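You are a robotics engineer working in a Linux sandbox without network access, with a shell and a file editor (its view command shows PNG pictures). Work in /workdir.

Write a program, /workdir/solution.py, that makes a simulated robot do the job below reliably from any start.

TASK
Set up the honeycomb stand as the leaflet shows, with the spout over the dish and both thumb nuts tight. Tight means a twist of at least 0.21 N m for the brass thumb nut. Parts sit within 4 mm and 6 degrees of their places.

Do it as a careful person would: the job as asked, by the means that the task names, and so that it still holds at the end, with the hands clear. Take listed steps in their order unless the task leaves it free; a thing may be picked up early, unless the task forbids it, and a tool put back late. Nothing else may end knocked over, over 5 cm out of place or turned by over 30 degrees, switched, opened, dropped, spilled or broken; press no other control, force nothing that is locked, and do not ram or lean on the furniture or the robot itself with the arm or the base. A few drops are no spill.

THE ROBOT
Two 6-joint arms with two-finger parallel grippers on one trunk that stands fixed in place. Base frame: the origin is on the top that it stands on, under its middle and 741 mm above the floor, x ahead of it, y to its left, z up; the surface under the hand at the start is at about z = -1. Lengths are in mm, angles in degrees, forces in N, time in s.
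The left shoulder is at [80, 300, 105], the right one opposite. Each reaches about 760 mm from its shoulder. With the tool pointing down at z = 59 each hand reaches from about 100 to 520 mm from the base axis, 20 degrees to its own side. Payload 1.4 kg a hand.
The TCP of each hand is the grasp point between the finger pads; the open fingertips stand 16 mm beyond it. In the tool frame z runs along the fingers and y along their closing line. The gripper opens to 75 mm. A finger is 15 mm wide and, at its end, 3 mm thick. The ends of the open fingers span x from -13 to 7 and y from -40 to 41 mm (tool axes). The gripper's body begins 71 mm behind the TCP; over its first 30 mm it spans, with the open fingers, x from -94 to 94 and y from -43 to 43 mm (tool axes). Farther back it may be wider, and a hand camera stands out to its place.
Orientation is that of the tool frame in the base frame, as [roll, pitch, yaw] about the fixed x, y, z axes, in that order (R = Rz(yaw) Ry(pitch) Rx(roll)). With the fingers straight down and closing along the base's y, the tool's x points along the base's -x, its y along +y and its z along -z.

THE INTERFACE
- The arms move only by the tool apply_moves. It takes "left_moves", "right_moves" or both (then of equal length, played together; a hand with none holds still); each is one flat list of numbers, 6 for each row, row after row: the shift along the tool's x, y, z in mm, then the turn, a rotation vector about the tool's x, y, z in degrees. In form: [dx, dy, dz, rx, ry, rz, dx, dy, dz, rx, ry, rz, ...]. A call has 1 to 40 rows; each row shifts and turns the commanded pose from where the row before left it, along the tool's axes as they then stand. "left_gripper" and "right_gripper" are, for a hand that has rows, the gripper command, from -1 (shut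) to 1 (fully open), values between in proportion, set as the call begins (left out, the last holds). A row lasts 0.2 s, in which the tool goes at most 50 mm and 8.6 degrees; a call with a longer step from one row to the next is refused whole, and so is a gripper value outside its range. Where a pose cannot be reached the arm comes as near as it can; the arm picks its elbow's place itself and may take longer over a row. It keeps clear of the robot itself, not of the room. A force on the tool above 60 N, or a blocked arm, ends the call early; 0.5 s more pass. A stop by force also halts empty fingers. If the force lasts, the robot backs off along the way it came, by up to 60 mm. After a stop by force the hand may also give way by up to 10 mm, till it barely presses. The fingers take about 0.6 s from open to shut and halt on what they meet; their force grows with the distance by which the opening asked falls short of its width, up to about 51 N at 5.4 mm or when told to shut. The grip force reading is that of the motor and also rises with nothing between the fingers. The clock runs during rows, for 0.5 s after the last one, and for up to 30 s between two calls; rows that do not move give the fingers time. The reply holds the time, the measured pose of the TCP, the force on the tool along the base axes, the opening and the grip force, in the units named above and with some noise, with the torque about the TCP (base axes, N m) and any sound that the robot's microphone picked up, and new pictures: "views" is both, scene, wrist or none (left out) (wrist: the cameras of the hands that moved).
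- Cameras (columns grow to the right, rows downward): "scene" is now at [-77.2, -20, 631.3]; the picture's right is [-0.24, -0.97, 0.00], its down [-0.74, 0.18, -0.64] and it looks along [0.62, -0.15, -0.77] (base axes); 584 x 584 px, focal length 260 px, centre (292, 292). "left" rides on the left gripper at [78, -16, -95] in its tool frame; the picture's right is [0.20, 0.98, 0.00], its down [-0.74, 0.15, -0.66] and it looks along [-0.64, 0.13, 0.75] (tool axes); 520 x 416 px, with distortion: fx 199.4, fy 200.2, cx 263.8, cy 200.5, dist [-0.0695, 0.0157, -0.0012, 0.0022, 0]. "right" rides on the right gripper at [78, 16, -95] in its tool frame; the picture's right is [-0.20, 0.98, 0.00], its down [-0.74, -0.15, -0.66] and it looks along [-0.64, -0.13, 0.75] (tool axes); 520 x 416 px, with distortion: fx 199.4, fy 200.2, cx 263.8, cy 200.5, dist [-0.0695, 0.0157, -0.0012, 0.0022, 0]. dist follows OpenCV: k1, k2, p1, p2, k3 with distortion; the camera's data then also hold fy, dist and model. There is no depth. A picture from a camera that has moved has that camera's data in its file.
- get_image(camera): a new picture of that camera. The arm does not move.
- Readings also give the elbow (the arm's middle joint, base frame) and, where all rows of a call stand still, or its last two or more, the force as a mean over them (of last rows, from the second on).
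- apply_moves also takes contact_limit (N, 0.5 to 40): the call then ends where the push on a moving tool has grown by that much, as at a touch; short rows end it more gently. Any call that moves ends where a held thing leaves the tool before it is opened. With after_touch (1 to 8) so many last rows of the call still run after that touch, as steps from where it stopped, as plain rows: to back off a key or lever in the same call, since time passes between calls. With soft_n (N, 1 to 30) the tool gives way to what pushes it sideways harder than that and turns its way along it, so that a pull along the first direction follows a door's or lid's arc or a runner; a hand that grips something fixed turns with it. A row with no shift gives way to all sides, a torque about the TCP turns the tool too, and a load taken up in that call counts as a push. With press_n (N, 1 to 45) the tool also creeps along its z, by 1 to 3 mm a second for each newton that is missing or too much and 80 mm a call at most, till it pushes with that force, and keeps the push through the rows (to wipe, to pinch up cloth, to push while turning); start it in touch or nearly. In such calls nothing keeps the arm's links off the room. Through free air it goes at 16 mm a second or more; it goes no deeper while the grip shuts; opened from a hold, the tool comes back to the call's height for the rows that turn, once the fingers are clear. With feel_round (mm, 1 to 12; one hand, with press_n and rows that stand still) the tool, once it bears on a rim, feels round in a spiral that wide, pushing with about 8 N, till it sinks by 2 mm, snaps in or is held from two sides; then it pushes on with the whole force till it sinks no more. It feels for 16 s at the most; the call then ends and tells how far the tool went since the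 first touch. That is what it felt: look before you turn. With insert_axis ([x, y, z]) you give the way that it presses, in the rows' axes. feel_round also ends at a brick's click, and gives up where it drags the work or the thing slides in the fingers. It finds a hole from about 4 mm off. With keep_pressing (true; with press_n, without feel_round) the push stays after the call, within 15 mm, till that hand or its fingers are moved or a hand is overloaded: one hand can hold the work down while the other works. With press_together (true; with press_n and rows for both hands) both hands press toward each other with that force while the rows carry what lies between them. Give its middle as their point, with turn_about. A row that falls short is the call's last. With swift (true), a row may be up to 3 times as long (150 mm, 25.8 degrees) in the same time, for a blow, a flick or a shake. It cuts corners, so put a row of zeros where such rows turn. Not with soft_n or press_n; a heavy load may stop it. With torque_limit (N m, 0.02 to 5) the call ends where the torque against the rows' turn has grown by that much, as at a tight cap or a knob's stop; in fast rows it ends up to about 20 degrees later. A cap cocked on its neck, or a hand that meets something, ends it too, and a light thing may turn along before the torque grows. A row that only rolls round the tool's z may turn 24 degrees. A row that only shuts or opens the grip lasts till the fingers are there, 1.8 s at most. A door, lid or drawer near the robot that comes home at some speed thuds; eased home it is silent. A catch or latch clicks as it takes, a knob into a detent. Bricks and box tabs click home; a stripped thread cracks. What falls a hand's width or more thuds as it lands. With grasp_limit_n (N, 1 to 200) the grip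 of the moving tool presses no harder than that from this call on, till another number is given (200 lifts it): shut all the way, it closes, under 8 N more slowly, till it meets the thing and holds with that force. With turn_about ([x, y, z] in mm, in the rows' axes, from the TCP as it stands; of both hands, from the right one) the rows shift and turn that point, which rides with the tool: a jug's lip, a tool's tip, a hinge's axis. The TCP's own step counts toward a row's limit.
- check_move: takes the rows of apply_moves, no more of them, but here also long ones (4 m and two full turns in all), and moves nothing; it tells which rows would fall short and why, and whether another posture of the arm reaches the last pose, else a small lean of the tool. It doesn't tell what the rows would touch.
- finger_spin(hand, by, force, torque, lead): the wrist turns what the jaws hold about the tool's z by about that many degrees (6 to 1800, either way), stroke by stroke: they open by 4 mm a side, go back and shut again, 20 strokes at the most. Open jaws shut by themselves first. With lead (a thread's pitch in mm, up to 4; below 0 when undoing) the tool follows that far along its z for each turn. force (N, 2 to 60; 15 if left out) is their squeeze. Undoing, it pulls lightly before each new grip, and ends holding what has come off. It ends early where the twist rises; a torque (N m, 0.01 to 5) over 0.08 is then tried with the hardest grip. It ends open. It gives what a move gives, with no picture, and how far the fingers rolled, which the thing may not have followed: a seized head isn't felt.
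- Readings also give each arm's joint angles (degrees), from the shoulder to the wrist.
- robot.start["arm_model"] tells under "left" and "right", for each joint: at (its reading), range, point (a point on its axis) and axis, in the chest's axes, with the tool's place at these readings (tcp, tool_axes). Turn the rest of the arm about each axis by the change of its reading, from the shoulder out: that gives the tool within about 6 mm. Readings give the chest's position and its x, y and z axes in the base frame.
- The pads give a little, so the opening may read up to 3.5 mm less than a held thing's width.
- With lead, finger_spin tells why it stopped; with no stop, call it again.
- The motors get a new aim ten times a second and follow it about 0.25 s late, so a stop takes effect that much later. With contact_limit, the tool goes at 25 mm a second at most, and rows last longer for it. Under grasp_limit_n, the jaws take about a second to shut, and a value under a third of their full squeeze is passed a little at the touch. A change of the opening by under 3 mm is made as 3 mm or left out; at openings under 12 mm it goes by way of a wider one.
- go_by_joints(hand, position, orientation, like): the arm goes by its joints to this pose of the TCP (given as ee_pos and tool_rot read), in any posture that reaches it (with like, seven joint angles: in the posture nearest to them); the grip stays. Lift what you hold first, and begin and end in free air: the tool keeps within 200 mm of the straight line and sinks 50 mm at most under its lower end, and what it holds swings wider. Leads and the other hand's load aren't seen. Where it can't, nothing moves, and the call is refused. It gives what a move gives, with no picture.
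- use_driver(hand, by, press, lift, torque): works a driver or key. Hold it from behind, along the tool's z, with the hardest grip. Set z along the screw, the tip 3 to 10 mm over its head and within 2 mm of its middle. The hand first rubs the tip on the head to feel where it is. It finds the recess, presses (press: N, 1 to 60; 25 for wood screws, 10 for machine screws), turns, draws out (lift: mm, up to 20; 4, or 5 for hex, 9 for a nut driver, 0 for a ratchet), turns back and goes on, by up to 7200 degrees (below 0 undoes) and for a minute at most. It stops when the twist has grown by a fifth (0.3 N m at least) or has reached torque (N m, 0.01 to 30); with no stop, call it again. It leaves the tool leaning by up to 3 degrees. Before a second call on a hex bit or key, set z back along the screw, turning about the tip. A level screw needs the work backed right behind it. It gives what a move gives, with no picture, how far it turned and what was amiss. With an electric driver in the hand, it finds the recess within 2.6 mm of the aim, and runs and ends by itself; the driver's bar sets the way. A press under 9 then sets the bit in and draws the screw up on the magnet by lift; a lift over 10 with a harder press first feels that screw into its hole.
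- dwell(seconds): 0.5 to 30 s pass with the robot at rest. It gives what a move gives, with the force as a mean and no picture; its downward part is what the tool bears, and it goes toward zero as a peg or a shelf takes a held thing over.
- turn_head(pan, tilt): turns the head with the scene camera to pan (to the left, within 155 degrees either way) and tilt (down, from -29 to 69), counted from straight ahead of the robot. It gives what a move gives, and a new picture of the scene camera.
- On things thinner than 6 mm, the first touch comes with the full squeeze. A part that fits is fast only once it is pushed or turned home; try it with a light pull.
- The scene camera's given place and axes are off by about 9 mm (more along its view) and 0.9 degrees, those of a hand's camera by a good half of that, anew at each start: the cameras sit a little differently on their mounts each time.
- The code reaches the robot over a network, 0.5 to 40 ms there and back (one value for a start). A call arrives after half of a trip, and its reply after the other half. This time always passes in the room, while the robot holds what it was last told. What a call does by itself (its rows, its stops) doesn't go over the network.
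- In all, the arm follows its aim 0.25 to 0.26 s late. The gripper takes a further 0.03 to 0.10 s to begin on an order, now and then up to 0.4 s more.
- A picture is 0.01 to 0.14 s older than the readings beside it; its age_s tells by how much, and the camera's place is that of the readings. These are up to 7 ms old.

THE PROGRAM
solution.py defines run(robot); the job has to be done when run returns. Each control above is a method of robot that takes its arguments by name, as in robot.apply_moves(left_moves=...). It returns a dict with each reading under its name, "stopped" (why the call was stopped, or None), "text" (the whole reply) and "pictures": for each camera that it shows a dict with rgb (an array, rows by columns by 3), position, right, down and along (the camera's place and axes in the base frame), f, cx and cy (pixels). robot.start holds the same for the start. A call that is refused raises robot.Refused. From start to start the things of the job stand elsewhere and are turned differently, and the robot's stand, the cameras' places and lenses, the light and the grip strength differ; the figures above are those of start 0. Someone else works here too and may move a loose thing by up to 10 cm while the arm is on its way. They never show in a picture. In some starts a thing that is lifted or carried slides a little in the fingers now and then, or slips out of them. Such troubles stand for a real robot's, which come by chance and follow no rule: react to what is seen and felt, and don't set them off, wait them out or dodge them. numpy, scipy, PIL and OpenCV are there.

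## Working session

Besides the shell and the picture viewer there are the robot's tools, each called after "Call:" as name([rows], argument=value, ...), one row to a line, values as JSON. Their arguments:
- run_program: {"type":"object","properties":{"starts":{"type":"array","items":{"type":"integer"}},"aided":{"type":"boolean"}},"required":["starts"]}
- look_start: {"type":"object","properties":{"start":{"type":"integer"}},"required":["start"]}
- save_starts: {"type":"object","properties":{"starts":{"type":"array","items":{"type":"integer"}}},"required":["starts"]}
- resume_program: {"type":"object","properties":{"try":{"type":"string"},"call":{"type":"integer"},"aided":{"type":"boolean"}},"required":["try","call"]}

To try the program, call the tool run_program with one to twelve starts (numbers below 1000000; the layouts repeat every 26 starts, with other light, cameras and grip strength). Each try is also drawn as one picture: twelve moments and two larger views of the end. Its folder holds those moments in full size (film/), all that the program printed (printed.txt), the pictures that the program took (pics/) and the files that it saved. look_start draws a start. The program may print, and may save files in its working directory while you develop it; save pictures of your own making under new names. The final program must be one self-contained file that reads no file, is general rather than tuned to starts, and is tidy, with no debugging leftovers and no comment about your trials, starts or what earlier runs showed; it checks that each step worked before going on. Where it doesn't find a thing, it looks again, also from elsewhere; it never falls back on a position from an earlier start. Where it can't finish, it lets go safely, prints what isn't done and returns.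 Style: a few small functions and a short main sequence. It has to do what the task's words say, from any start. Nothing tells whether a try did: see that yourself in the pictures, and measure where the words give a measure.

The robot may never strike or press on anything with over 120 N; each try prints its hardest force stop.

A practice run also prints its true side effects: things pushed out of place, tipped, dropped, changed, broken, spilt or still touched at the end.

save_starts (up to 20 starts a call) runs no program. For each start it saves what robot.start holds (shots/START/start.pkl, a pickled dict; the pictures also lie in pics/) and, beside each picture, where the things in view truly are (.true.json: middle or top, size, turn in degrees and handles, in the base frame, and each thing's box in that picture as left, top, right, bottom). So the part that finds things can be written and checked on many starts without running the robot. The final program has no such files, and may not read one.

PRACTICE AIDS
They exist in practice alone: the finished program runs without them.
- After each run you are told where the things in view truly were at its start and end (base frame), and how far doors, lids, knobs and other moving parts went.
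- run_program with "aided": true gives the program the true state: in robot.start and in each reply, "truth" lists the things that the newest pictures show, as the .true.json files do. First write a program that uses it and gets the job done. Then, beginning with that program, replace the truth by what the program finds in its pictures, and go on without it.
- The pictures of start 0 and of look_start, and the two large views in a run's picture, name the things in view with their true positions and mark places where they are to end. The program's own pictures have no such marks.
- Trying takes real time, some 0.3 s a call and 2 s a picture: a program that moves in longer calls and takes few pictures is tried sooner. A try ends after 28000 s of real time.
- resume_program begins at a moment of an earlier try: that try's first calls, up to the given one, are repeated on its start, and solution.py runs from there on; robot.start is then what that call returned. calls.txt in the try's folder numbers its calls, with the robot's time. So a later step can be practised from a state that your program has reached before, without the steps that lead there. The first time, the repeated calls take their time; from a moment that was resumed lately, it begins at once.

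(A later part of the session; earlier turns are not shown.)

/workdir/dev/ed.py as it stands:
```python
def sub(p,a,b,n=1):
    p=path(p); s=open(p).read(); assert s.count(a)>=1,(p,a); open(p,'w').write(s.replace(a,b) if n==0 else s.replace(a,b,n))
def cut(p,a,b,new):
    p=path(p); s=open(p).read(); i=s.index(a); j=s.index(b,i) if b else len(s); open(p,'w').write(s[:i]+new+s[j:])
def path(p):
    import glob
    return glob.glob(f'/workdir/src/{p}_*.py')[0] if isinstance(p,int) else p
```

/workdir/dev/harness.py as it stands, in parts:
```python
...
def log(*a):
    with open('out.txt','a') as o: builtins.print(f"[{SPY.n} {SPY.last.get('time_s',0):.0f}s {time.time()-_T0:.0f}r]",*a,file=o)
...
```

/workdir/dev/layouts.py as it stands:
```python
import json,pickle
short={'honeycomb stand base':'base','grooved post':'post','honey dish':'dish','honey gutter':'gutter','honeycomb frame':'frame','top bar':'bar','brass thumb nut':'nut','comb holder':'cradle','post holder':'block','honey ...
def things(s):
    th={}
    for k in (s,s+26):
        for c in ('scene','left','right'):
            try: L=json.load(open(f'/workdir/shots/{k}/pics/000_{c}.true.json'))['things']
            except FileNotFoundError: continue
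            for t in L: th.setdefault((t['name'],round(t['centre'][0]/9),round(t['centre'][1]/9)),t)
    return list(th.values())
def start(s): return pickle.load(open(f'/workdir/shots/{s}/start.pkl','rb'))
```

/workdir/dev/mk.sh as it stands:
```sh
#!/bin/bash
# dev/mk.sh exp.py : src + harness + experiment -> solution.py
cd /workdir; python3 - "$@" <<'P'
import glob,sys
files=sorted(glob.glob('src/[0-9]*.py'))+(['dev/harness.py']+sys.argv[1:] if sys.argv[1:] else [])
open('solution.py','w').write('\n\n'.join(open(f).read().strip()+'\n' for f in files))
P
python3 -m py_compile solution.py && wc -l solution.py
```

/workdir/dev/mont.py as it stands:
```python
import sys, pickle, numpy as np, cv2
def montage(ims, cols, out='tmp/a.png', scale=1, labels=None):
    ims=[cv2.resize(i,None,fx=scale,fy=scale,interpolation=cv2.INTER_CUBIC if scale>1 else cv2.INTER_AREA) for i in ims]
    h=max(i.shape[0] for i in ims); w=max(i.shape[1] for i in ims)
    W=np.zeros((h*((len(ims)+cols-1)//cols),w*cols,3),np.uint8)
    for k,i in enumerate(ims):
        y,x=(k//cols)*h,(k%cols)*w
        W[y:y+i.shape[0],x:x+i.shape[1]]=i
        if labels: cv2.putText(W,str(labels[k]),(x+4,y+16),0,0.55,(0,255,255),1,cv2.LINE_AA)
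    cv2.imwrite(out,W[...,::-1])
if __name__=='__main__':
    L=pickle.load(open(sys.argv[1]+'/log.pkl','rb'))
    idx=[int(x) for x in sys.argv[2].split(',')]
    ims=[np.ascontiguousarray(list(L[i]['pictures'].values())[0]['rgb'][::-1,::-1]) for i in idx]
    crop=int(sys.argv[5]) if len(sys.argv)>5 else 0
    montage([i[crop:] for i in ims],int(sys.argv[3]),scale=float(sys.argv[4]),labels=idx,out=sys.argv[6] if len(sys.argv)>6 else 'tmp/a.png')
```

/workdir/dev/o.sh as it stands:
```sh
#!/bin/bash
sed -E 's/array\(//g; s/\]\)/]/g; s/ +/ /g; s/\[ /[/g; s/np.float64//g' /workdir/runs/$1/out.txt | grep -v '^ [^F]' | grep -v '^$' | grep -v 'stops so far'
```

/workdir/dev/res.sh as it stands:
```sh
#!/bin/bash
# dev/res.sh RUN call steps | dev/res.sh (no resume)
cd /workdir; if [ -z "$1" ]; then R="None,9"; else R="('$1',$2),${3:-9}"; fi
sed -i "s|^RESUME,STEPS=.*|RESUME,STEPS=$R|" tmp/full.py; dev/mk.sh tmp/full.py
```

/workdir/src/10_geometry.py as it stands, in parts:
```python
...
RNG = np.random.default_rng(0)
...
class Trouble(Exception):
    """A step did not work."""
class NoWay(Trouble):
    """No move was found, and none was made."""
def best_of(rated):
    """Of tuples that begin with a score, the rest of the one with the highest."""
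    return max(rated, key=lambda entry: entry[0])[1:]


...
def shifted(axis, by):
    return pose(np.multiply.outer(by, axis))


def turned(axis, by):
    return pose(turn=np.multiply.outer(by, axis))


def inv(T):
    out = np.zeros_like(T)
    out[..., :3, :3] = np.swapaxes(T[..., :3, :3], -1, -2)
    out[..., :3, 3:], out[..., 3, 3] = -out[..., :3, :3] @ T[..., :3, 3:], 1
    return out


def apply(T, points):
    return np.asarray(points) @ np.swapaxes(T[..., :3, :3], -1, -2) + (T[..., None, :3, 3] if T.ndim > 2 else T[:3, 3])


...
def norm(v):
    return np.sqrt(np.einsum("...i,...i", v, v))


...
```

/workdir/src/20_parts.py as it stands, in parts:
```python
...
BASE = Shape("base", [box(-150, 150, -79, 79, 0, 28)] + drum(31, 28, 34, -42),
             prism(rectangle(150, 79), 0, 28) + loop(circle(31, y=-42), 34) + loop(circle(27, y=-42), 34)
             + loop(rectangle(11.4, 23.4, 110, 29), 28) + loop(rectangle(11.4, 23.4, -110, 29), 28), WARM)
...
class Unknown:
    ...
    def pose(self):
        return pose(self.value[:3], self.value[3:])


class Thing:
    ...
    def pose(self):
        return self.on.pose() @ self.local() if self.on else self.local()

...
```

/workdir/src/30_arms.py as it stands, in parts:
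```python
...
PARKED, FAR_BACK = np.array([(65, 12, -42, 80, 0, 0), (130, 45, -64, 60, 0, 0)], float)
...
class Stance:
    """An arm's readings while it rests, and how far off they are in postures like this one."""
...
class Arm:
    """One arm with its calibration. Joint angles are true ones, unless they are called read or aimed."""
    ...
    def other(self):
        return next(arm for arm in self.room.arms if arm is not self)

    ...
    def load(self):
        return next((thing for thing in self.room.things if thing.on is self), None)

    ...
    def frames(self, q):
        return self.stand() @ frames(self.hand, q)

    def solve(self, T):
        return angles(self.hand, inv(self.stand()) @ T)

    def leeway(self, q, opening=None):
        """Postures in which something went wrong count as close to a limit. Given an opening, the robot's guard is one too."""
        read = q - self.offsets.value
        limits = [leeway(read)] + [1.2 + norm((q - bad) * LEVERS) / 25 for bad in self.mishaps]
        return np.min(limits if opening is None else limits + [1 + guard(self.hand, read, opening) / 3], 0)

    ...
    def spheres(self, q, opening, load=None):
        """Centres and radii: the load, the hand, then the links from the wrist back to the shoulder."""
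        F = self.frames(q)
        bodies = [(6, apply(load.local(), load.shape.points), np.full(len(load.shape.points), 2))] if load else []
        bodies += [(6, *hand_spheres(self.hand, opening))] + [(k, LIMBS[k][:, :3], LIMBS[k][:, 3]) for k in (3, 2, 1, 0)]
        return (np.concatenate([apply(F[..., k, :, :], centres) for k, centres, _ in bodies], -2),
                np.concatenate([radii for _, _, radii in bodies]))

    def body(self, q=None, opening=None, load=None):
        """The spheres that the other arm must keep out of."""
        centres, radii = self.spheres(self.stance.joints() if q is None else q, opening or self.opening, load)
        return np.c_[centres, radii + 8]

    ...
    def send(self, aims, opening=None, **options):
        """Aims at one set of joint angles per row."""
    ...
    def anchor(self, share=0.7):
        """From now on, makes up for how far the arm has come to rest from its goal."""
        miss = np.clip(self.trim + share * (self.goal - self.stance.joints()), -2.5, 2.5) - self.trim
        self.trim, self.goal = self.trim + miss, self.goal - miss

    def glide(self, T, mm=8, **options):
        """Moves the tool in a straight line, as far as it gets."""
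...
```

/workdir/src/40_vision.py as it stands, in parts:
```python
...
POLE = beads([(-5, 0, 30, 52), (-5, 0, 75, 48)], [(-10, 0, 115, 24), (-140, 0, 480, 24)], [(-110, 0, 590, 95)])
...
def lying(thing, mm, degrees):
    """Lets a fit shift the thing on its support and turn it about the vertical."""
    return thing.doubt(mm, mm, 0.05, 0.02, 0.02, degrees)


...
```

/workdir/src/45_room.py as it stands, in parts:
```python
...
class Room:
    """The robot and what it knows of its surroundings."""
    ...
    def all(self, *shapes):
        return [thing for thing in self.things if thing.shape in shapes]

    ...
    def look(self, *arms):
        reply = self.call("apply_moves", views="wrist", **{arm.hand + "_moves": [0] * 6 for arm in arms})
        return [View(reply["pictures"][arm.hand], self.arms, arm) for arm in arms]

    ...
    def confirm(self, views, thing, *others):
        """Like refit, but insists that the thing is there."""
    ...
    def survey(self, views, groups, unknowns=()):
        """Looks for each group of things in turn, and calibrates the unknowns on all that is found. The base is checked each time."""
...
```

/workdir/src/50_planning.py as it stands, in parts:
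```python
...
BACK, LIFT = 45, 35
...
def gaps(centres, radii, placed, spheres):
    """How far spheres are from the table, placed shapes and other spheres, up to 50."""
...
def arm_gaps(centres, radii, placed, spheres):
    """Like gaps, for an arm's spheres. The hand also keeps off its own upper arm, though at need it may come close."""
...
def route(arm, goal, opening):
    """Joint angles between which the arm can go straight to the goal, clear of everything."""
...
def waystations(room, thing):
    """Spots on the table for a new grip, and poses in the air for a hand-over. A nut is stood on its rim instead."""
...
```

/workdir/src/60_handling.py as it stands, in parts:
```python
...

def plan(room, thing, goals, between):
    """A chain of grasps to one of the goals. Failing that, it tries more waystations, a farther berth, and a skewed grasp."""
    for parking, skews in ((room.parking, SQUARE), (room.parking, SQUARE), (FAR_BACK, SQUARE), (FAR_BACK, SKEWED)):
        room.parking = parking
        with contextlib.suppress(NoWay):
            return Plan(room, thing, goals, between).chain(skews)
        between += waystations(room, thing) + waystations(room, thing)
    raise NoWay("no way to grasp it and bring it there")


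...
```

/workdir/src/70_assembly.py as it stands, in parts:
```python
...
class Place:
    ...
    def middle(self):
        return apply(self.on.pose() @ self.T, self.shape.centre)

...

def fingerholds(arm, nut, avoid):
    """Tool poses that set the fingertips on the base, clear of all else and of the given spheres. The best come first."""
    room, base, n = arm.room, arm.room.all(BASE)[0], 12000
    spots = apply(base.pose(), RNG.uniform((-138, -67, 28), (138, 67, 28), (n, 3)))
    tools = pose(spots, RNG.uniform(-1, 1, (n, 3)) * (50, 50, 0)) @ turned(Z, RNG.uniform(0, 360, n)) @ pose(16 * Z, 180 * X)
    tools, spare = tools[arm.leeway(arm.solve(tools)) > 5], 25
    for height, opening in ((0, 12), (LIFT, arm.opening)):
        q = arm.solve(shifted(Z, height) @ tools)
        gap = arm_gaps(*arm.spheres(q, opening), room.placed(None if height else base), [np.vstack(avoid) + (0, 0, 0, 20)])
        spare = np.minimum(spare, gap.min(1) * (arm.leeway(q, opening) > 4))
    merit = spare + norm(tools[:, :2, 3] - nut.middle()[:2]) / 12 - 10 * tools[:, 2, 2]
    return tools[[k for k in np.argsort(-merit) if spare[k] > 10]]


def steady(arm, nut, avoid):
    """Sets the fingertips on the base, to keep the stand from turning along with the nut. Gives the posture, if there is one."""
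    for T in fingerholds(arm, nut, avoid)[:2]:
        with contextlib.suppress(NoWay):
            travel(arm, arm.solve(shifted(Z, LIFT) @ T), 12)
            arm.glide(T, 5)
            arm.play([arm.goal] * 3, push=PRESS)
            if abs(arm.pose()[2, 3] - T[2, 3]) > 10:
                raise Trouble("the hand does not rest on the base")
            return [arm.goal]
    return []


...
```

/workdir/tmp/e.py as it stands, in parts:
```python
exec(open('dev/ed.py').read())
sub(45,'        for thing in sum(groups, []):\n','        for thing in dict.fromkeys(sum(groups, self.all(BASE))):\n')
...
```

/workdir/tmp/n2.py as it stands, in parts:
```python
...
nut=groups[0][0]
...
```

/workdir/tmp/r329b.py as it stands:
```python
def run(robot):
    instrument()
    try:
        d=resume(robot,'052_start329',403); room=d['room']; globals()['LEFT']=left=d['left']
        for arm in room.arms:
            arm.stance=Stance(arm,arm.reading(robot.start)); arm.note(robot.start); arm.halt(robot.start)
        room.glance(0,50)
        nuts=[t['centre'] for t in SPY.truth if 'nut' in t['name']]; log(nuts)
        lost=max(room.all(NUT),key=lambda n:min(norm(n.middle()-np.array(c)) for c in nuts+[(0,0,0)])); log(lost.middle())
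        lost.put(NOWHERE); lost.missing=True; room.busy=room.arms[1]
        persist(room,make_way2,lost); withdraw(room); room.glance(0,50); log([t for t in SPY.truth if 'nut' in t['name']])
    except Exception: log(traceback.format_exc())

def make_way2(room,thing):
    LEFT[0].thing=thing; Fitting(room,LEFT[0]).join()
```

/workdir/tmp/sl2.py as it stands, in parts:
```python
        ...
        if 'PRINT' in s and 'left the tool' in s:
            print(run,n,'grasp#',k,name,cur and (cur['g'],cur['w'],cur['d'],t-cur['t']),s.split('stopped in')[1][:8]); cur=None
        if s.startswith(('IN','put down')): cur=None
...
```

Call:
resume_program(try="050_start329", call=341, aided=true)

```text
start 329: the program ran to its end; ended at 1111 s after 60 calls; force stops 0; side effects: none; picture: runs/054_start329/film.png
truly, at the start (base frame, mm): honeycomb stand base middle [227.0, 42.0, 14.0], turned 134.0 degrees; grooved post middle [433.0, 29.0, 102.0], turned 119.0 degrees; grooved post middle [346.0, 354.0, 102.0], turned -2.0 degrees; honey dish middle [242.0, -186.0, 15.0], turned 14.0 degrees; honey gutter middle [531.0, -333.0, 8.0], turned -85.0 degrees; honeycomb frame middle [458.0, 295.0, 53.0], turned -85.0 degrees; top bar middle [347.0, -314.0, 3.0], turned -91.0 degrees; brass thumb nut middle [487.0, -57.0, 5.0], turned -97.0 degrees; brass thumb nut middle [488.0, -123.0, 5.0], turned 127.0 degrees; comb holder middle [458.0, 295.0, 8.0], turned -85.0 degrees; post holder middle [275.0, 306.0, 37.0], turned -84.0 degrees; honeycomb stand leaflet middle [648.0, 51.0, 130.0], turned -83.0 degrees
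truly, at the end (base frame, mm): honeycomb stand base middle [227.0, 42.0, 14.0], turned 134.0 degrees; grooved post middle [129.0, 100.0, 111.0], turned -46.0 degrees; grooved post middle [283.0, -57.0, 111.0], turned 134.0 degrees; honey dish middle [255.0, 71.0, 42.0], turned -174.0 degrees; honey gutter middle [222.0, 35.0, 83.0], turned 134.0 degrees; honeycomb frame middle [206.0, 21.0, 144.0], turned -46.0 degrees; top bar middle [205.0, 22.0, 202.0], turned -46.0 degrees; brass thumb nut middle [283.0, 40.0, 37.0], turned 57.0 degrees; brass thumb nut middle [488.0, -123.0, 5.0], turned 127.0 degrees
```

```bash
cd /workdir && cut -c1-220 runs/054_start329/out.txt
```

```text
[406 917s 7r] [[488.0, -123.0, 5.0]]
[406 917s 7r] [491.53 -58.22   8.01]
[459 1058s 124r]  found thumb nut [286.1 39.4 40.9] up-0
[459 1058s 158r] PRINT thumb nut: no way to grasp it and bring it there
[463 1110s 221r] PRINT thumb nut: no way to grasp it and bring it there
[463 1110s 256r] PRINT thumb nut: no way to grasp it and bring it there
[463 1110s 290r] PRINT thumb nut: no way to grasp it and bring it there
[463 1110s 325r] PRINT thumb nut: no way to grasp it and bring it there
[463 1110s 325r] Traceback (most recent call last):
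  File "solution.py", line 1454, in persist
    return step(room, part)
  File "solution.py", line 1980, in make_way2
    LEFT[0].thing=thing; Fitting(room,LEFT[0]).join()
                         ~~~~~~~^^^^^^^^^^^^^^
  File "solution.py", line 1506, in __init__
    self.home, self.drop = goals[bring(room, place.thing, list(goals))]
                                 ~~~~~^^^^^^^^^^^^^^^^^^^^^^^^^^^^^^^^
  File "solution.py", line 1404, in bring
    (start, arm, G, width), (station, taker, H, breadth), *_ = plan(room, thing, goals, between)
                                                               ~~~~^^^^^^^^^^^^^^^^^^^^^^^^^^^^^
  File "solution.py", line 1395, in plan
    raise NoWay("no way to grasp it and bring it there")
<run_path>.NoWay: no way to grasp it and bring it there

During handling of the above exception, another exception occurred:

Traceback (most recent call last):
  File "solution.py", line 1976, in run
    persist(room,make_way2,lost); withdraw(room); room.glance(0,50); log([t for t in SPY.truth if 'nut' in t['name']])
    ~~~~~~~^^^^^^^^^^^^^^^^^^^^^
  File "solution.py", line 1456, in persist
    print(f"{part.shape.name}: {trouble}")
    ~~~~~^^^^^^^^^^^^^^^^^^^^^^^^^^^^^^^^^
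  File "solution.py", line 1894, in pr
    if N.count(N[-1])>MAXM+2*('nut' in N[-1]): raise KeyError('enough')
                                               ^^^^^^^^^^^^^^^^^^^^^^^^
KeyError: 'enough'
```

```bash
cd /workdir && for f in runs/0[2-5]*/out.txt runs/041*/printed.txt runs/050*/printed.txt; do grep -H -E "left the tool|slipped out" $f | grep -v STOP | sed -E 's|runs/||; s|/[a-z]*.txt:| |; s/\[([0-9]+)[^]]*\] PRINT/\1/; s/: (stopped in row [0-9]+|it slipped).*/ \1/; s/stopped in //'; done | tr '\n' ';'; echo; ls -d runs/0[2-5]*/ | wc -l
```

```text
021_start5 [176 469s 580r] TEXT row 6 (right hand): the held thing left the tool; the commanded pose is now the measured one;021_start5 177 comb frame row 6;023_start0 [307 794s 1190r] TEXT row 15 (right hand): the held thing left the tool; the commanded pose is now the measured one;023_start0 308 top bar row 15;023_start0 [631 1638s 2276r] TEXT row 8 (left hand): the held thing left the tool; the commanded pose is now the measured one;023_start0 632 thumb nut row 8;023_start7 [503 1291s 1760r] TEXT row 6 (left hand): the held thing left the tool; the commanded pose is now the measured one;023_start7 504 thumb nut row 6;024_start10 [99 324s 701r] TEXT row 13 (right hand): the held thing left the tool; the commanded pose is now the measured one;024_start10 100 post row 13;024_start16 [252 770s 1331r] TEXT row 5 (left hand): the held thing left the tool; the commanded pose is now the measured one;024_start16 253 comb frame row 5;024_start4 [483 1333s 2120r] TEXT row 7 (left hand): the held thing left the tool; the commanded pose is now the measured one;024_start4 484 comb frame row 7;025_start4 [872 2057s 2924r] TEXT row 6 (left hand): the held thing left the tool; the commanded pose is now the measured one;025_start4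 873 thumb nut row 6;025_start5 [428 1091s 1624r] TEXT row 11 (right hand): the held thing left the tool; the commanded pose is now the measured one;025_start5 429 thumb nut row 11;027_start19 [485 1274s 1843r] TEXT row 5 (left hand): the held thing left the tool; the commanded pose is now the measured one;027_start19 486 thumb nut row 5;027_start21 [207 591s 1031r] TEXT row 7 (right hand): the held thing left the tool; the commanded pose is now the measured one;027_start21 208 gutter row 7;027_start21 [573 1505s 2114r] TEXT row 21 (right hand): the held thing left the tool; the commanded pose is now the measured one;027_start21 574 thumb nut row 21;028_start102 [213 580s 1147r] TEXT row 7 (left hand): the held thing left the tool; the commanded pose is now the measured one;028_start102 214 gutter row 7;028_start105 [383 970s 1689r] TEXT row 7 (right hand): the held thing left the tool; the commanded pose is now the measured one;028_start105 384 thumb nut row 7;028_start99 [67 215s 634r] TEXT row 6 (right hand): the held thing left the tool; the commanded pose is now the measured one;028_start99 68 thumb nut row 6;029_start109 [164 453s 864r] TEXT row 16 (right hand): the held thing left the tool; the commanded pose is now the measured one;029_start109 165 gutter row 16;029_start119 [264 696s 1201r] TEXT row 7 (right hand): the held thing left the tool; the commanded pose is now the measured one;029_start119 265 comb frame row 7;029_start119 [543 1383s 2096r] TEXT row 6 (right hand): the held thing left the tool; the commanded pose is now the measured one;029_start119 544 thumb nut row 6;029_start122 [471 1199s 1872r] TEXT row 12 (right hand): the held thing left the tool; the commanded pose is now the measured one;029_start122 472 thumb nut row 12;029_start125 [245 670s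 1150r] TEXT row 7 (right hand): the held thing left the tool; the commanded pose is now the measured one;029_start125 246 comb frame row 7;030_start123 [226 665s 1079r] TEXT row 13 (right hand): the held thing left the tool; the commanded pose is now the measured one;030_start123 227 gutter row 13;030_start123 [291 846s 1232r] TEXT row 8 (right hand): the held thing left the tool; the commanded pose is now the measured one;030_start123 292 gutter row 8;030_start124 [284 730s 1209r] TEXT row 8 (left hand): the held thing left the tool; the commanded pose is now the measured one;030_start124 285 top bar row 8;030_start124 [539 1379s 2003r] TEXT row 10 (right hand): the held thing left the tool; the commanded pose is now the measured one;030_start124 540 thumb nut row 10;030_start127 [247 644s 1106r] TEXT row 5 (left hand): the held thing left the tool; the commanded pose is now the measured one;030_start127 248 comb frame row 5;030_start127 [407 1019s 1512r] TEXT row 6 (right hand): the held thing left the tool; the commanded pose is now the measured one;030_start127 408 thumb nut row 6;030_start136 [110 336s 709r] TEXT row 6 (left hand): the held thing left the tool; the commanded pose is now the measured one;030_start136 111 post row 6;030_start136 [665 1692s 2376r] TEXT row 7 (left hand): the held thing left the tool; the commanded pose is now the measured one;030_start136 666 thumb nut row 7;030_start146 [310 896s 1288r] TEXT row 5 (left hand): the held thing left the tool; the commanded pose is now the measured one;030_start146 311 gutter row 5;030_start146 [395 1132s 1485r] TEXT row 8 (left hand): the held thing left the tool; the commanded pose is now the measured one;030_start146 396 gutter row 8;030_start151 [424 1235s 1700r] TEXT row 34 (right hand): the held thing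 left the tool; the commanded pose is now the measured one;030_start151 425 thumb nut row 34;033_start206 [405 1033s 1595r] TEXT row 12 (left hand): the held thing left the tool; the commanded pose is now the measured one;033_start206 406 top bar row 12;033_start206 [467 1218s 1759r] TEXT row 6 (left hand): the held thing left the tool; the commanded pose is now the measured one;033_start206 468 top bar row 6;033_start217 [136 406s 833r] TEXT row 17 (left hand): the held thing left the tool; the commanded pose is now the measured one;033_start217 137 post row 17;037_start208 [300 852s 1327r] TEXT row 17 (left hand): the held thing left the tool; the commanded pose is now the measured one;037_start208 301 comb frame row 17;037_start215 [322 828s 1360r] TEXT row 6 (right hand): the held thing left the tool; the commanded pose is now the measured one;037_start215 323 top bar row 6;037_start216 [316 845s 1348r] TEXT row 17 (left hand): the held thing left the tool; the commanded pose is now the measured one;037_start216 317 thumb nut row 17;037_start216 [542 1421s 2077r] TEXT row 8 (right hand): the held thing left the tool; the commanded pose is now the measured one;037_start216 543 thumb nut row 8;037_start232 [391 954s 1489r] TEXT row 7 (left hand): the held thing left the tool; the commanded pose is now the measured one;037_start232 392 thumb nut row 7;040_start261 [232 733s 1377r] TEXT row 3 (right hand): the held thing left the tool; the commanded pose is now the measured one;040_start261 233 gutter row 3;040_start269 [356 1088s 1975r] TEXT row 6 (right hand): the held thing left the tool; the commanded pose is now the measured one;040_start269 357 thumb nut row 6;044_start301 [345 887s 1330r] TEXT row 6 (right hand): the held thing left the tool; the commanded pose is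 now the measured one;044_start301 346 thumb nut row 6;049_start316 [339 904s 1208r] TEXT row 11 (left hand): the held thing left the tool; the commanded pose is now the measured one;049_start316 341 thumb nut row 11;049_start316 [632 1639s 1930r] TEXT row 1 (left hand): the held thing left the tool; the commanded pose is now the measured one;049_start316 634 thumb nut row 1;049_start319 [257 682s 996r] TEXT row 6 (left hand): the held thing left the tool; the commanded pose is now the measured one;049_start319 259 comb frame row 6;049_start319 [348 920s 1189r] TEXT row 6 (right hand): the held thing left the tool; the commanded pose is now the measured one;049_start319 350 comb frame row 6;049_start319 [529 1361s 1620r] TEXT row 21 (left hand): the held thing left the tool; the commanded pose is now the measured one;049_start319 531 thumb nut row 21;049_start319 [593 1552s 1777r] TEXT row 6 (right hand): the held thing left the tool; the commanded pose is now the measured one;049_start319 595 thumb nut row 6;049_start319 [843 2141s 2502r] TEXT row 14 (left hand): the held thing left the tool; the commanded pose is now the measured one;049_start319 845 thumb nut row 14;049_start320 [373 971s 1247r] TEXT row 12 (right hand): the held thing left the tool; the commanded pose is now the measured one;049_start320 375 thumb nut row 12;052_start329 [295 748s 698r] TEXT row 1 (right hand): the held thing left the tool; the commanded pose is now the measured one;052_start329 297 top bar row 1;041_start282 top bar row 10;041_start282 thumb nut row 12;041_start283 post row 7;041_start283 comb frame row 7;050_start329 thumb nut row 18;050_start334 comb frame row 4;
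183
```

```bash
cd /workdir && python - <<'E'
exec(open('dev/ed.py').read())
cut(70,"def fingerholds(arm, nut, avoid):","        with contextlib.suppress(NoWay):\n            travel(arm, arm.solve(shifted(Z, LIFT) @ T), 12)",
'''def steady(arm, nut, avoid):
    """Sets the fingertips on the base, to keep the stand from turning along with the nut. Gives the posture, if there is one."""
    base = arm.room.all(BASE)[0]
    tools, spare = fingerholds(arm, base, apply(base.pose(), RNG.uniform((-138, -67, 28), (138, 67, 28), (12000, 3))), avoid)
    merit = spare + norm(tools[:, :2, 3] - nut.middle()[:2]) / 12 - 10 * tools[:, 2, 2]
    for T in [tools[k] for k in np.argsort(-merit) if spare[k] > 10][:2]:
''')
cut(60,"def plan(room, thing, goals, between):","def plan(room, thing, goals, between):",
'''def fingerholds(arm, thing, spots, avoid, pulls=(0 * Z,)):
    """Tool poses that set the fingertips on spots of a thing, and how far they keep from all else and from the given spheres."""
    leans, turns = RNG.uniform(-1, 1, spots.shape) * (50, 50, 0), RNG.uniform(0, 360, len(spots))
    tools = pose(spots, leans) @ turned(Z, turns) @ pose(16 * Z, 180 * X)
    tools, spare = tools[np.argsort(-arm.leeway(arm.solve(tools)))[:len(tools) // 3]], 25
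    for shift, opening, touched in [(LIFT * Z, arm.opening, None)] + [(pull, 12, thing) for pull in pulls]:
        q = arm.solve(pose(shift) @ tools)
        gap = arm_gaps(*arm.spheres(q, opening), arm.room.placed(touched), [np.vstack(avoid) + (0, 0, 0, 20)])
        spare = np.minimum(spare, gap.min(1) * (arm.leeway(q, opening) > 4))
    return tools, spare


def draw_out(room, thing):
    """Sets the shut fingertips on a low thing, and draws it a little way into the open and toward the middle of the table."""
    points, placed = apply(thing.pose(), thing.shape.points), room.placed(thing)
    pulls = np.linspace(0, apply(turned(Z, np.arange(0, 360, 15)), 45 * X), 4, axis=1)
    way = points + pulls[:, 1:, None] + 8 * Z
    free, roomy = (gaps(way + rise * Z, np.zeros(len(points)), placed, POLE).min(2) for rise in (0, 50))
    pull = pulls[np.argmax(20 * np.minimum(free.min(1), 4) + roomy[:, -1] - norm(thing.middle() + pulls[:, -1] - 330 * X) / 8)]
    spots, holds = np.tile((*thing.middle()[:2], points[:, 2].max()), (4000, 1)), []
    for arm in room.arms:
        travel(arm, arm.berth, 2)
        tools, spare = fingerholds(arm, thing, spots, [arm.other.body(arm.other.berth)], pull)
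        holds += [(min(gap, 12) - 5 * T[2, 2], arm, pose(-thing.middle()) @ T) for T, gap in zip(tools, spare) if gap > 3]
    if holds:
        arm, T = best_of(holds)
        travel(arm, arm.solve(pose(thing.middle() + LIFT * Z) @ T))
        room.confirm(room.look(arm), lying(thing, 3, 3))
        thing.missing = True
        for height in (15, 5):
            arm.anchor()
            arm.glide(pose(thing.middle() + height * Z) @ T, 5)
        for shift, push in ((pull[0], 3), (pull[-1], 3), (pull[-1] + LIFT * Z, 0)):
            arm.glide(pose(thing.middle() + shift) @ T, 3, push=push)


''')
sub(60,'''        between += waystations(room, thing) + waystations(room, thing)
    raise NoWay("no way to grasp it and bring it there")
''','''        between += waystations(room, thing) + waystations(room, thing)
    return []
''')
sub(60,'''        (start, arm, G, width), (station, taker, H, breadth), *_ = plan(room, thing, goals, between)
''','''        chain = plan(room, thing, goals, between)
        if not chain:
            if not thing.on and thing.middle()[2] < 50:
                draw_out(room, thing)
            raise NoWay("no way to grasp it and bring it there")
        (start, arm, G, width), (station, taker, H, breadth), *_ = chain
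''')
E
cat > tmp/n7.py <<'E'
exec(open('dev/lib.py').read())
room,views,a=pickle.load(open('runs/054_start329/survey_459.pkl','rb')); room.survey(views,*a); nut=a[0][0][0]; room.parking=FAR_BACK
B=inv(room.all(BASE)[0].pose())
def travel(arm,q,o=None):
    route(arm,q,max(o or 0,arm.opening)); arm.goal=q; arm.stance=Stance(arm,q); arm.opening=o or arm.opening; print(arm.hand,q)
Room.look=lambda *a:[]; Room.confirm=lambda *a:0
Arm.glide=lambda s,T,mm,push=0:print((B@T)[:3,3],(B@T)[:3,2],arm_gaps(*s.spheres(s.solve(T)[None],2),room.placed(nut),[]).min(),s.leeway(s.solve(T)))
t=time.time(); print(apply(B,nut.middle()),(B@nut.pose())[:3,2]); draw_out(room,nut); print(time.time()-t)
E
python tmp/n7.py
```

```text
[-40.77 -38.    41.27] [-0.97 -0.25  0.  ]
left [130.  45. -64.  60.   0.   0.]Traceback (most recent call last):
  File "/workdir/tmp/n7.py", line 8, in <module>
    t=time.time(); print(apply(B,nut.middle()),(B@nut.pose())[:3,2]); draw_out(room,nut); print(time.time()-t)
                                                                      ~~~~~~~~^^^^^^^^^^
  File "/workdir/src/60_handling.py", line 142, in draw_out
    tools, spare = fingerholds(arm, thing, spots, [arm.other.body(arm.other.berth)], pull)
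                   ~~~~~~~~~~~^^^^^^^^^^^^^^^^^^^^^^^^^^^^^^^^^^^^^^^^^^^^^^^^^^^^^^^^^^^^
  File "/workdir/src/60_handling.py", line 126, in fingerholds
    q = arm.solve(pose(shift) @ tools)
                  ~~~~~~~~~~~~^~~~~~~
ValueError: operands could not be broadcast together with remapped shapes [original->remapped]: (24,4,4)->(24,newaxis,newaxis) (1333,4,4)->(1333,newaxis,newaxis)  and requested shape (4,4)
```

```bash
cd /workdir && python - <<'E'
exec(open('dev/ed.py').read())
sub(60,"apply(turned(Z, np.arange(0, 360, 15)), 45 * X)","45 * turned(Z, np.arange(0, 360, 15))[:, :3, 0]")
sub(60,"    tools, spare = tools[np.argsort(-arm.leeway(arm.solve(tools)))[:len(tools) // 3]], 25","    tools, spare = tools[arm.leeway(arm.solve(tools)) > 5], 25")
E
python tmp/n7.py; python - <<'E'
exec(open('/workdir/dev/lib.py').read())
room,views,a=pickle.load(open('runs/054_start329/survey_459.pkl','rb'))
print(fingerholds(room.arms[0],None,np.tile((2000.,0,0),(10,1)),[room.arms[1].body()]))
E
```

```text
[-40.77 -38.    41.27] [-0.97 -0.25  0.  ]
left [130.  45. -64.  60.   0.   0.]
right [-130.   45.  -64.   60.   -0.   -0.]
left [-38.11  28.94 -11.2   77.55 -27.4    9.15]
[-41.02 -45.31  83.38] [ 0.02  0.46 -0.89] 10.55567832139813 16.427774217317037
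[-41.02 -45.32  73.38] [ 0.02  0.46 -0.89] 7.137835365064667 18.54714254664536
[-41.02 -45.32  68.38] [ 0.02  0.46 -0.89] 7.1376818358849405 19.595395971078418
[-72.5  -77.48  68.4 ] [ 0.02  0.46 -0.89] 24.522156498723646 12.282825789333288
[-72.49 -77.47 103.4 ] [ 0.02  0.46 -0.89] 50.0 4.495836633826485
1.3416547775268555
(array([], shape=(0, 4, 4), dtype=float64), array([], dtype=float64))
```

```bash
cd /workdir && sed -i "s|^    wrap(G,'put_down'.*|&\n    wrap(G,'draw_out',lambda r,room,t:log(' DRAWN',t.missing))|" tmp/full.py && dev/mk.sh tmp/full.py tmp/r329b.py
```

```text
2011 solution.py
```

Call:
resume_program(try="050_start329", call=341, aided=true)

```text
start 329: the program ran to its end; ended at 1773 s after 257 calls; force stops 0; side effects: none; picture: runs/055_start329/film.png
truly, at the start (base frame, mm): honeycomb stand base middle [227.0, 42.0, 14.0], turned 134.0 degrees; grooved post middle [433.0, 29.0, 102.0], turned 119.0 degrees; grooved post middle [346.0, 354.0, 102.0], turned -2.0 degrees; honey dish middle [242.0, -186.0, 15.0], turned 14.0 degrees; honey gutter middle [531.0, -333.0, 8.0], turned -85.0 degrees; honeycomb frame middle [458.0, 295.0, 53.0], turned -85.0 degrees; top bar middle [347.0, -314.0, 3.0], turned -91.0 degrees; brass thumb nut middle [487.0, -57.0, 5.0], turned -97.0 degrees; brass thumb nut middle [488.0, -123.0, 5.0], turned 127.0 degrees; comb holder middle [458.0, 295.0, 8.0], turned -85.0 degrees; post holder middle [275.0, 306.0, 37.0], turned -84.0 degrees; honeycomb stand leaflet middle [648.0, 51.0, 130.0], turned -83.0 degrees
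truly, at the end (base frame, mm): honeycomb stand base middle [227.0, 42.0, 14.0], turned 134.0 degrees; grooved post middle [130.0, 100.0, 111.0], turned -46.0 degrees; grooved post middle [283.0, -57.0, 111.0], turned 134.0 degrees; honey gutter middle [222.0, 35.0, 83.0], turned 134.0 degrees; honeycomb frame middle [206.0, 21.0, 144.0], turned -46.0 degrees; top bar middle [205.0, 21.0, 202.0], turned -46.0 degrees; brass thumb nut middle [127.0, 103.0, 222.0], turned -98.0 degrees; brass thumb nut middle [488.0, -123.0, 5.0], turned 127.0 degrees
```

```bash
cd /workdir && cut -c1-200 runs/055_start329/out.txt | head -50
```

```text
[406 917s 8r] [[488.0, -123.0, 5.0]]
[406 917s 8r] [491.53 -58.22   8.01]
[459 1058s 124r]  found thumb nut [286.4 40.2 40.9] up-0
[466 1129s 200r]  conf thumb nut 1 [1.0] [-2.7 1.5 -0.0] 2.0
[471 1139s 209r]  DRAWN True
[471 1139s 209r] PRINT thumb nut: no way to grasp it and bring it there
[526 1308s 328r]  found thumb nut [301.1 36.7 36.0] up-1
[531 1344s 350r]  conf thumb nut 1 [1.9] [-1.0 -1.1 0.0] 0.1
[538 1351s 358r]  conf thumb nut 1 [1.4] [0.5 0.3 4.7] 0.9
[538 1351s 358r]  took  right 26.9 [-0.3 7.7 -2.0]
[552 1399s 406r]  conf thumb nut 2 [1.1] [6.4 2.6 0.0] 4.7
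[552 1399s 406r]  put down
[558 1427s 424r]  conf thumb nut 1 [0.8] [1.6 -0.5 -0.0] 0.8
[563 1432s 428r] STOP stopped in row 6 (right hand): the held thing left the tool; the commanded pose is now the measured one
[563 1432s 428r] TEXT stopped in row 6 (right hand): the held thing left the tool; the commanded pose is now the measured one
[565 1434s 429r] PRINT thumb nut: stopped in row 6 (right hand): the held thing left the tool; the commanded pose is now the measured one
[622 1608s 553r]  found thumb nut [147.8 -148.6 12.9] up-0
[627 1658s 586r]  conf thumb nut 1 [0.7] [0.4 -1.0 0.0] 1.5
[634 1666s 593r]  conf thumb nut 1 [0.8] [1.4 0.2 1.3] 0.4
[634 1666s 593r]  took  right 26.9 [-0.3 9.6 16.6]
[645 1718s 653r]  conf base 4 [0.9] [0.2 -0.3 0.0] 0.1
[645 1718s 654r]  conf thumb nut 4 [0.8] [-0.6 0.0 0.7] 0.3
[647 1724s 659r]  settled [0.7 0.1 2.7] [113.3 29.6 227.0]y158t1
[650 1729s 667r]  IN [0.4 0.9 1.7] [113.3 29.6 225.0]y128t0 
[660 1772s 693r] [{'name': 'brass thumb nut', 'centre': [127.0, 103.0, 222.0], 'size': [28.0, 28.0, 16.0], 'yaw': -98.0, 'tilt': 0, 'foot_top_z': [214.0, 230.0]}, {'name': 'brass thumb nut', 'centre':
```

```bash
cd /workdir && cp -r src bak/src_14 && cat > tmp/inj.py <<'E'
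MAXM=4
_spin,_done=spin,[]
def spin(arm,path,force):
    if force==200 and not _done:
        _done.append(1)
        if SPY.n%3:
            arm.glide(shifted(Z,-5)@arm.frames(arm.goal)[6]); arm.send([arm.aim],0,grasp_limit_n=200); log('INJECT',arm.opening); raise Trouble('injected')
    return _spin(arm,path,force)
E
dev/res.sh && dev/mk.sh tmp/full.py tmp/inj.py; cat dev/s.sh; du -sh runs; df -h . | tail -1
```

```text
1994 solution.py
2004 solution.py
#!/bin/bash
# summary of a batch
for d in /workdir/runs/$1_start*; do r=$(basename $d); echo "== $r $(grep -c notin $d/out.txt) notin, $(grep -c 'wiggle True' $d/out.txt)/$(grep -c wiggle $d/out.txt) wiggles"; /workdir/dev/o.sh $r | grep -E 'PRINT|FINAL|Error|TEXT [^s]|found' | sed -E 's/ [0-9]+r\]/]/; s/approached as far as the arm can: row [0-9]+//; s/; the commanded pose is now the measured one//; s/\.0\b//g' | cut -c1-${2:-250}; done
22G	runs
/dev/vda        252G   24G   58G  30% /
```

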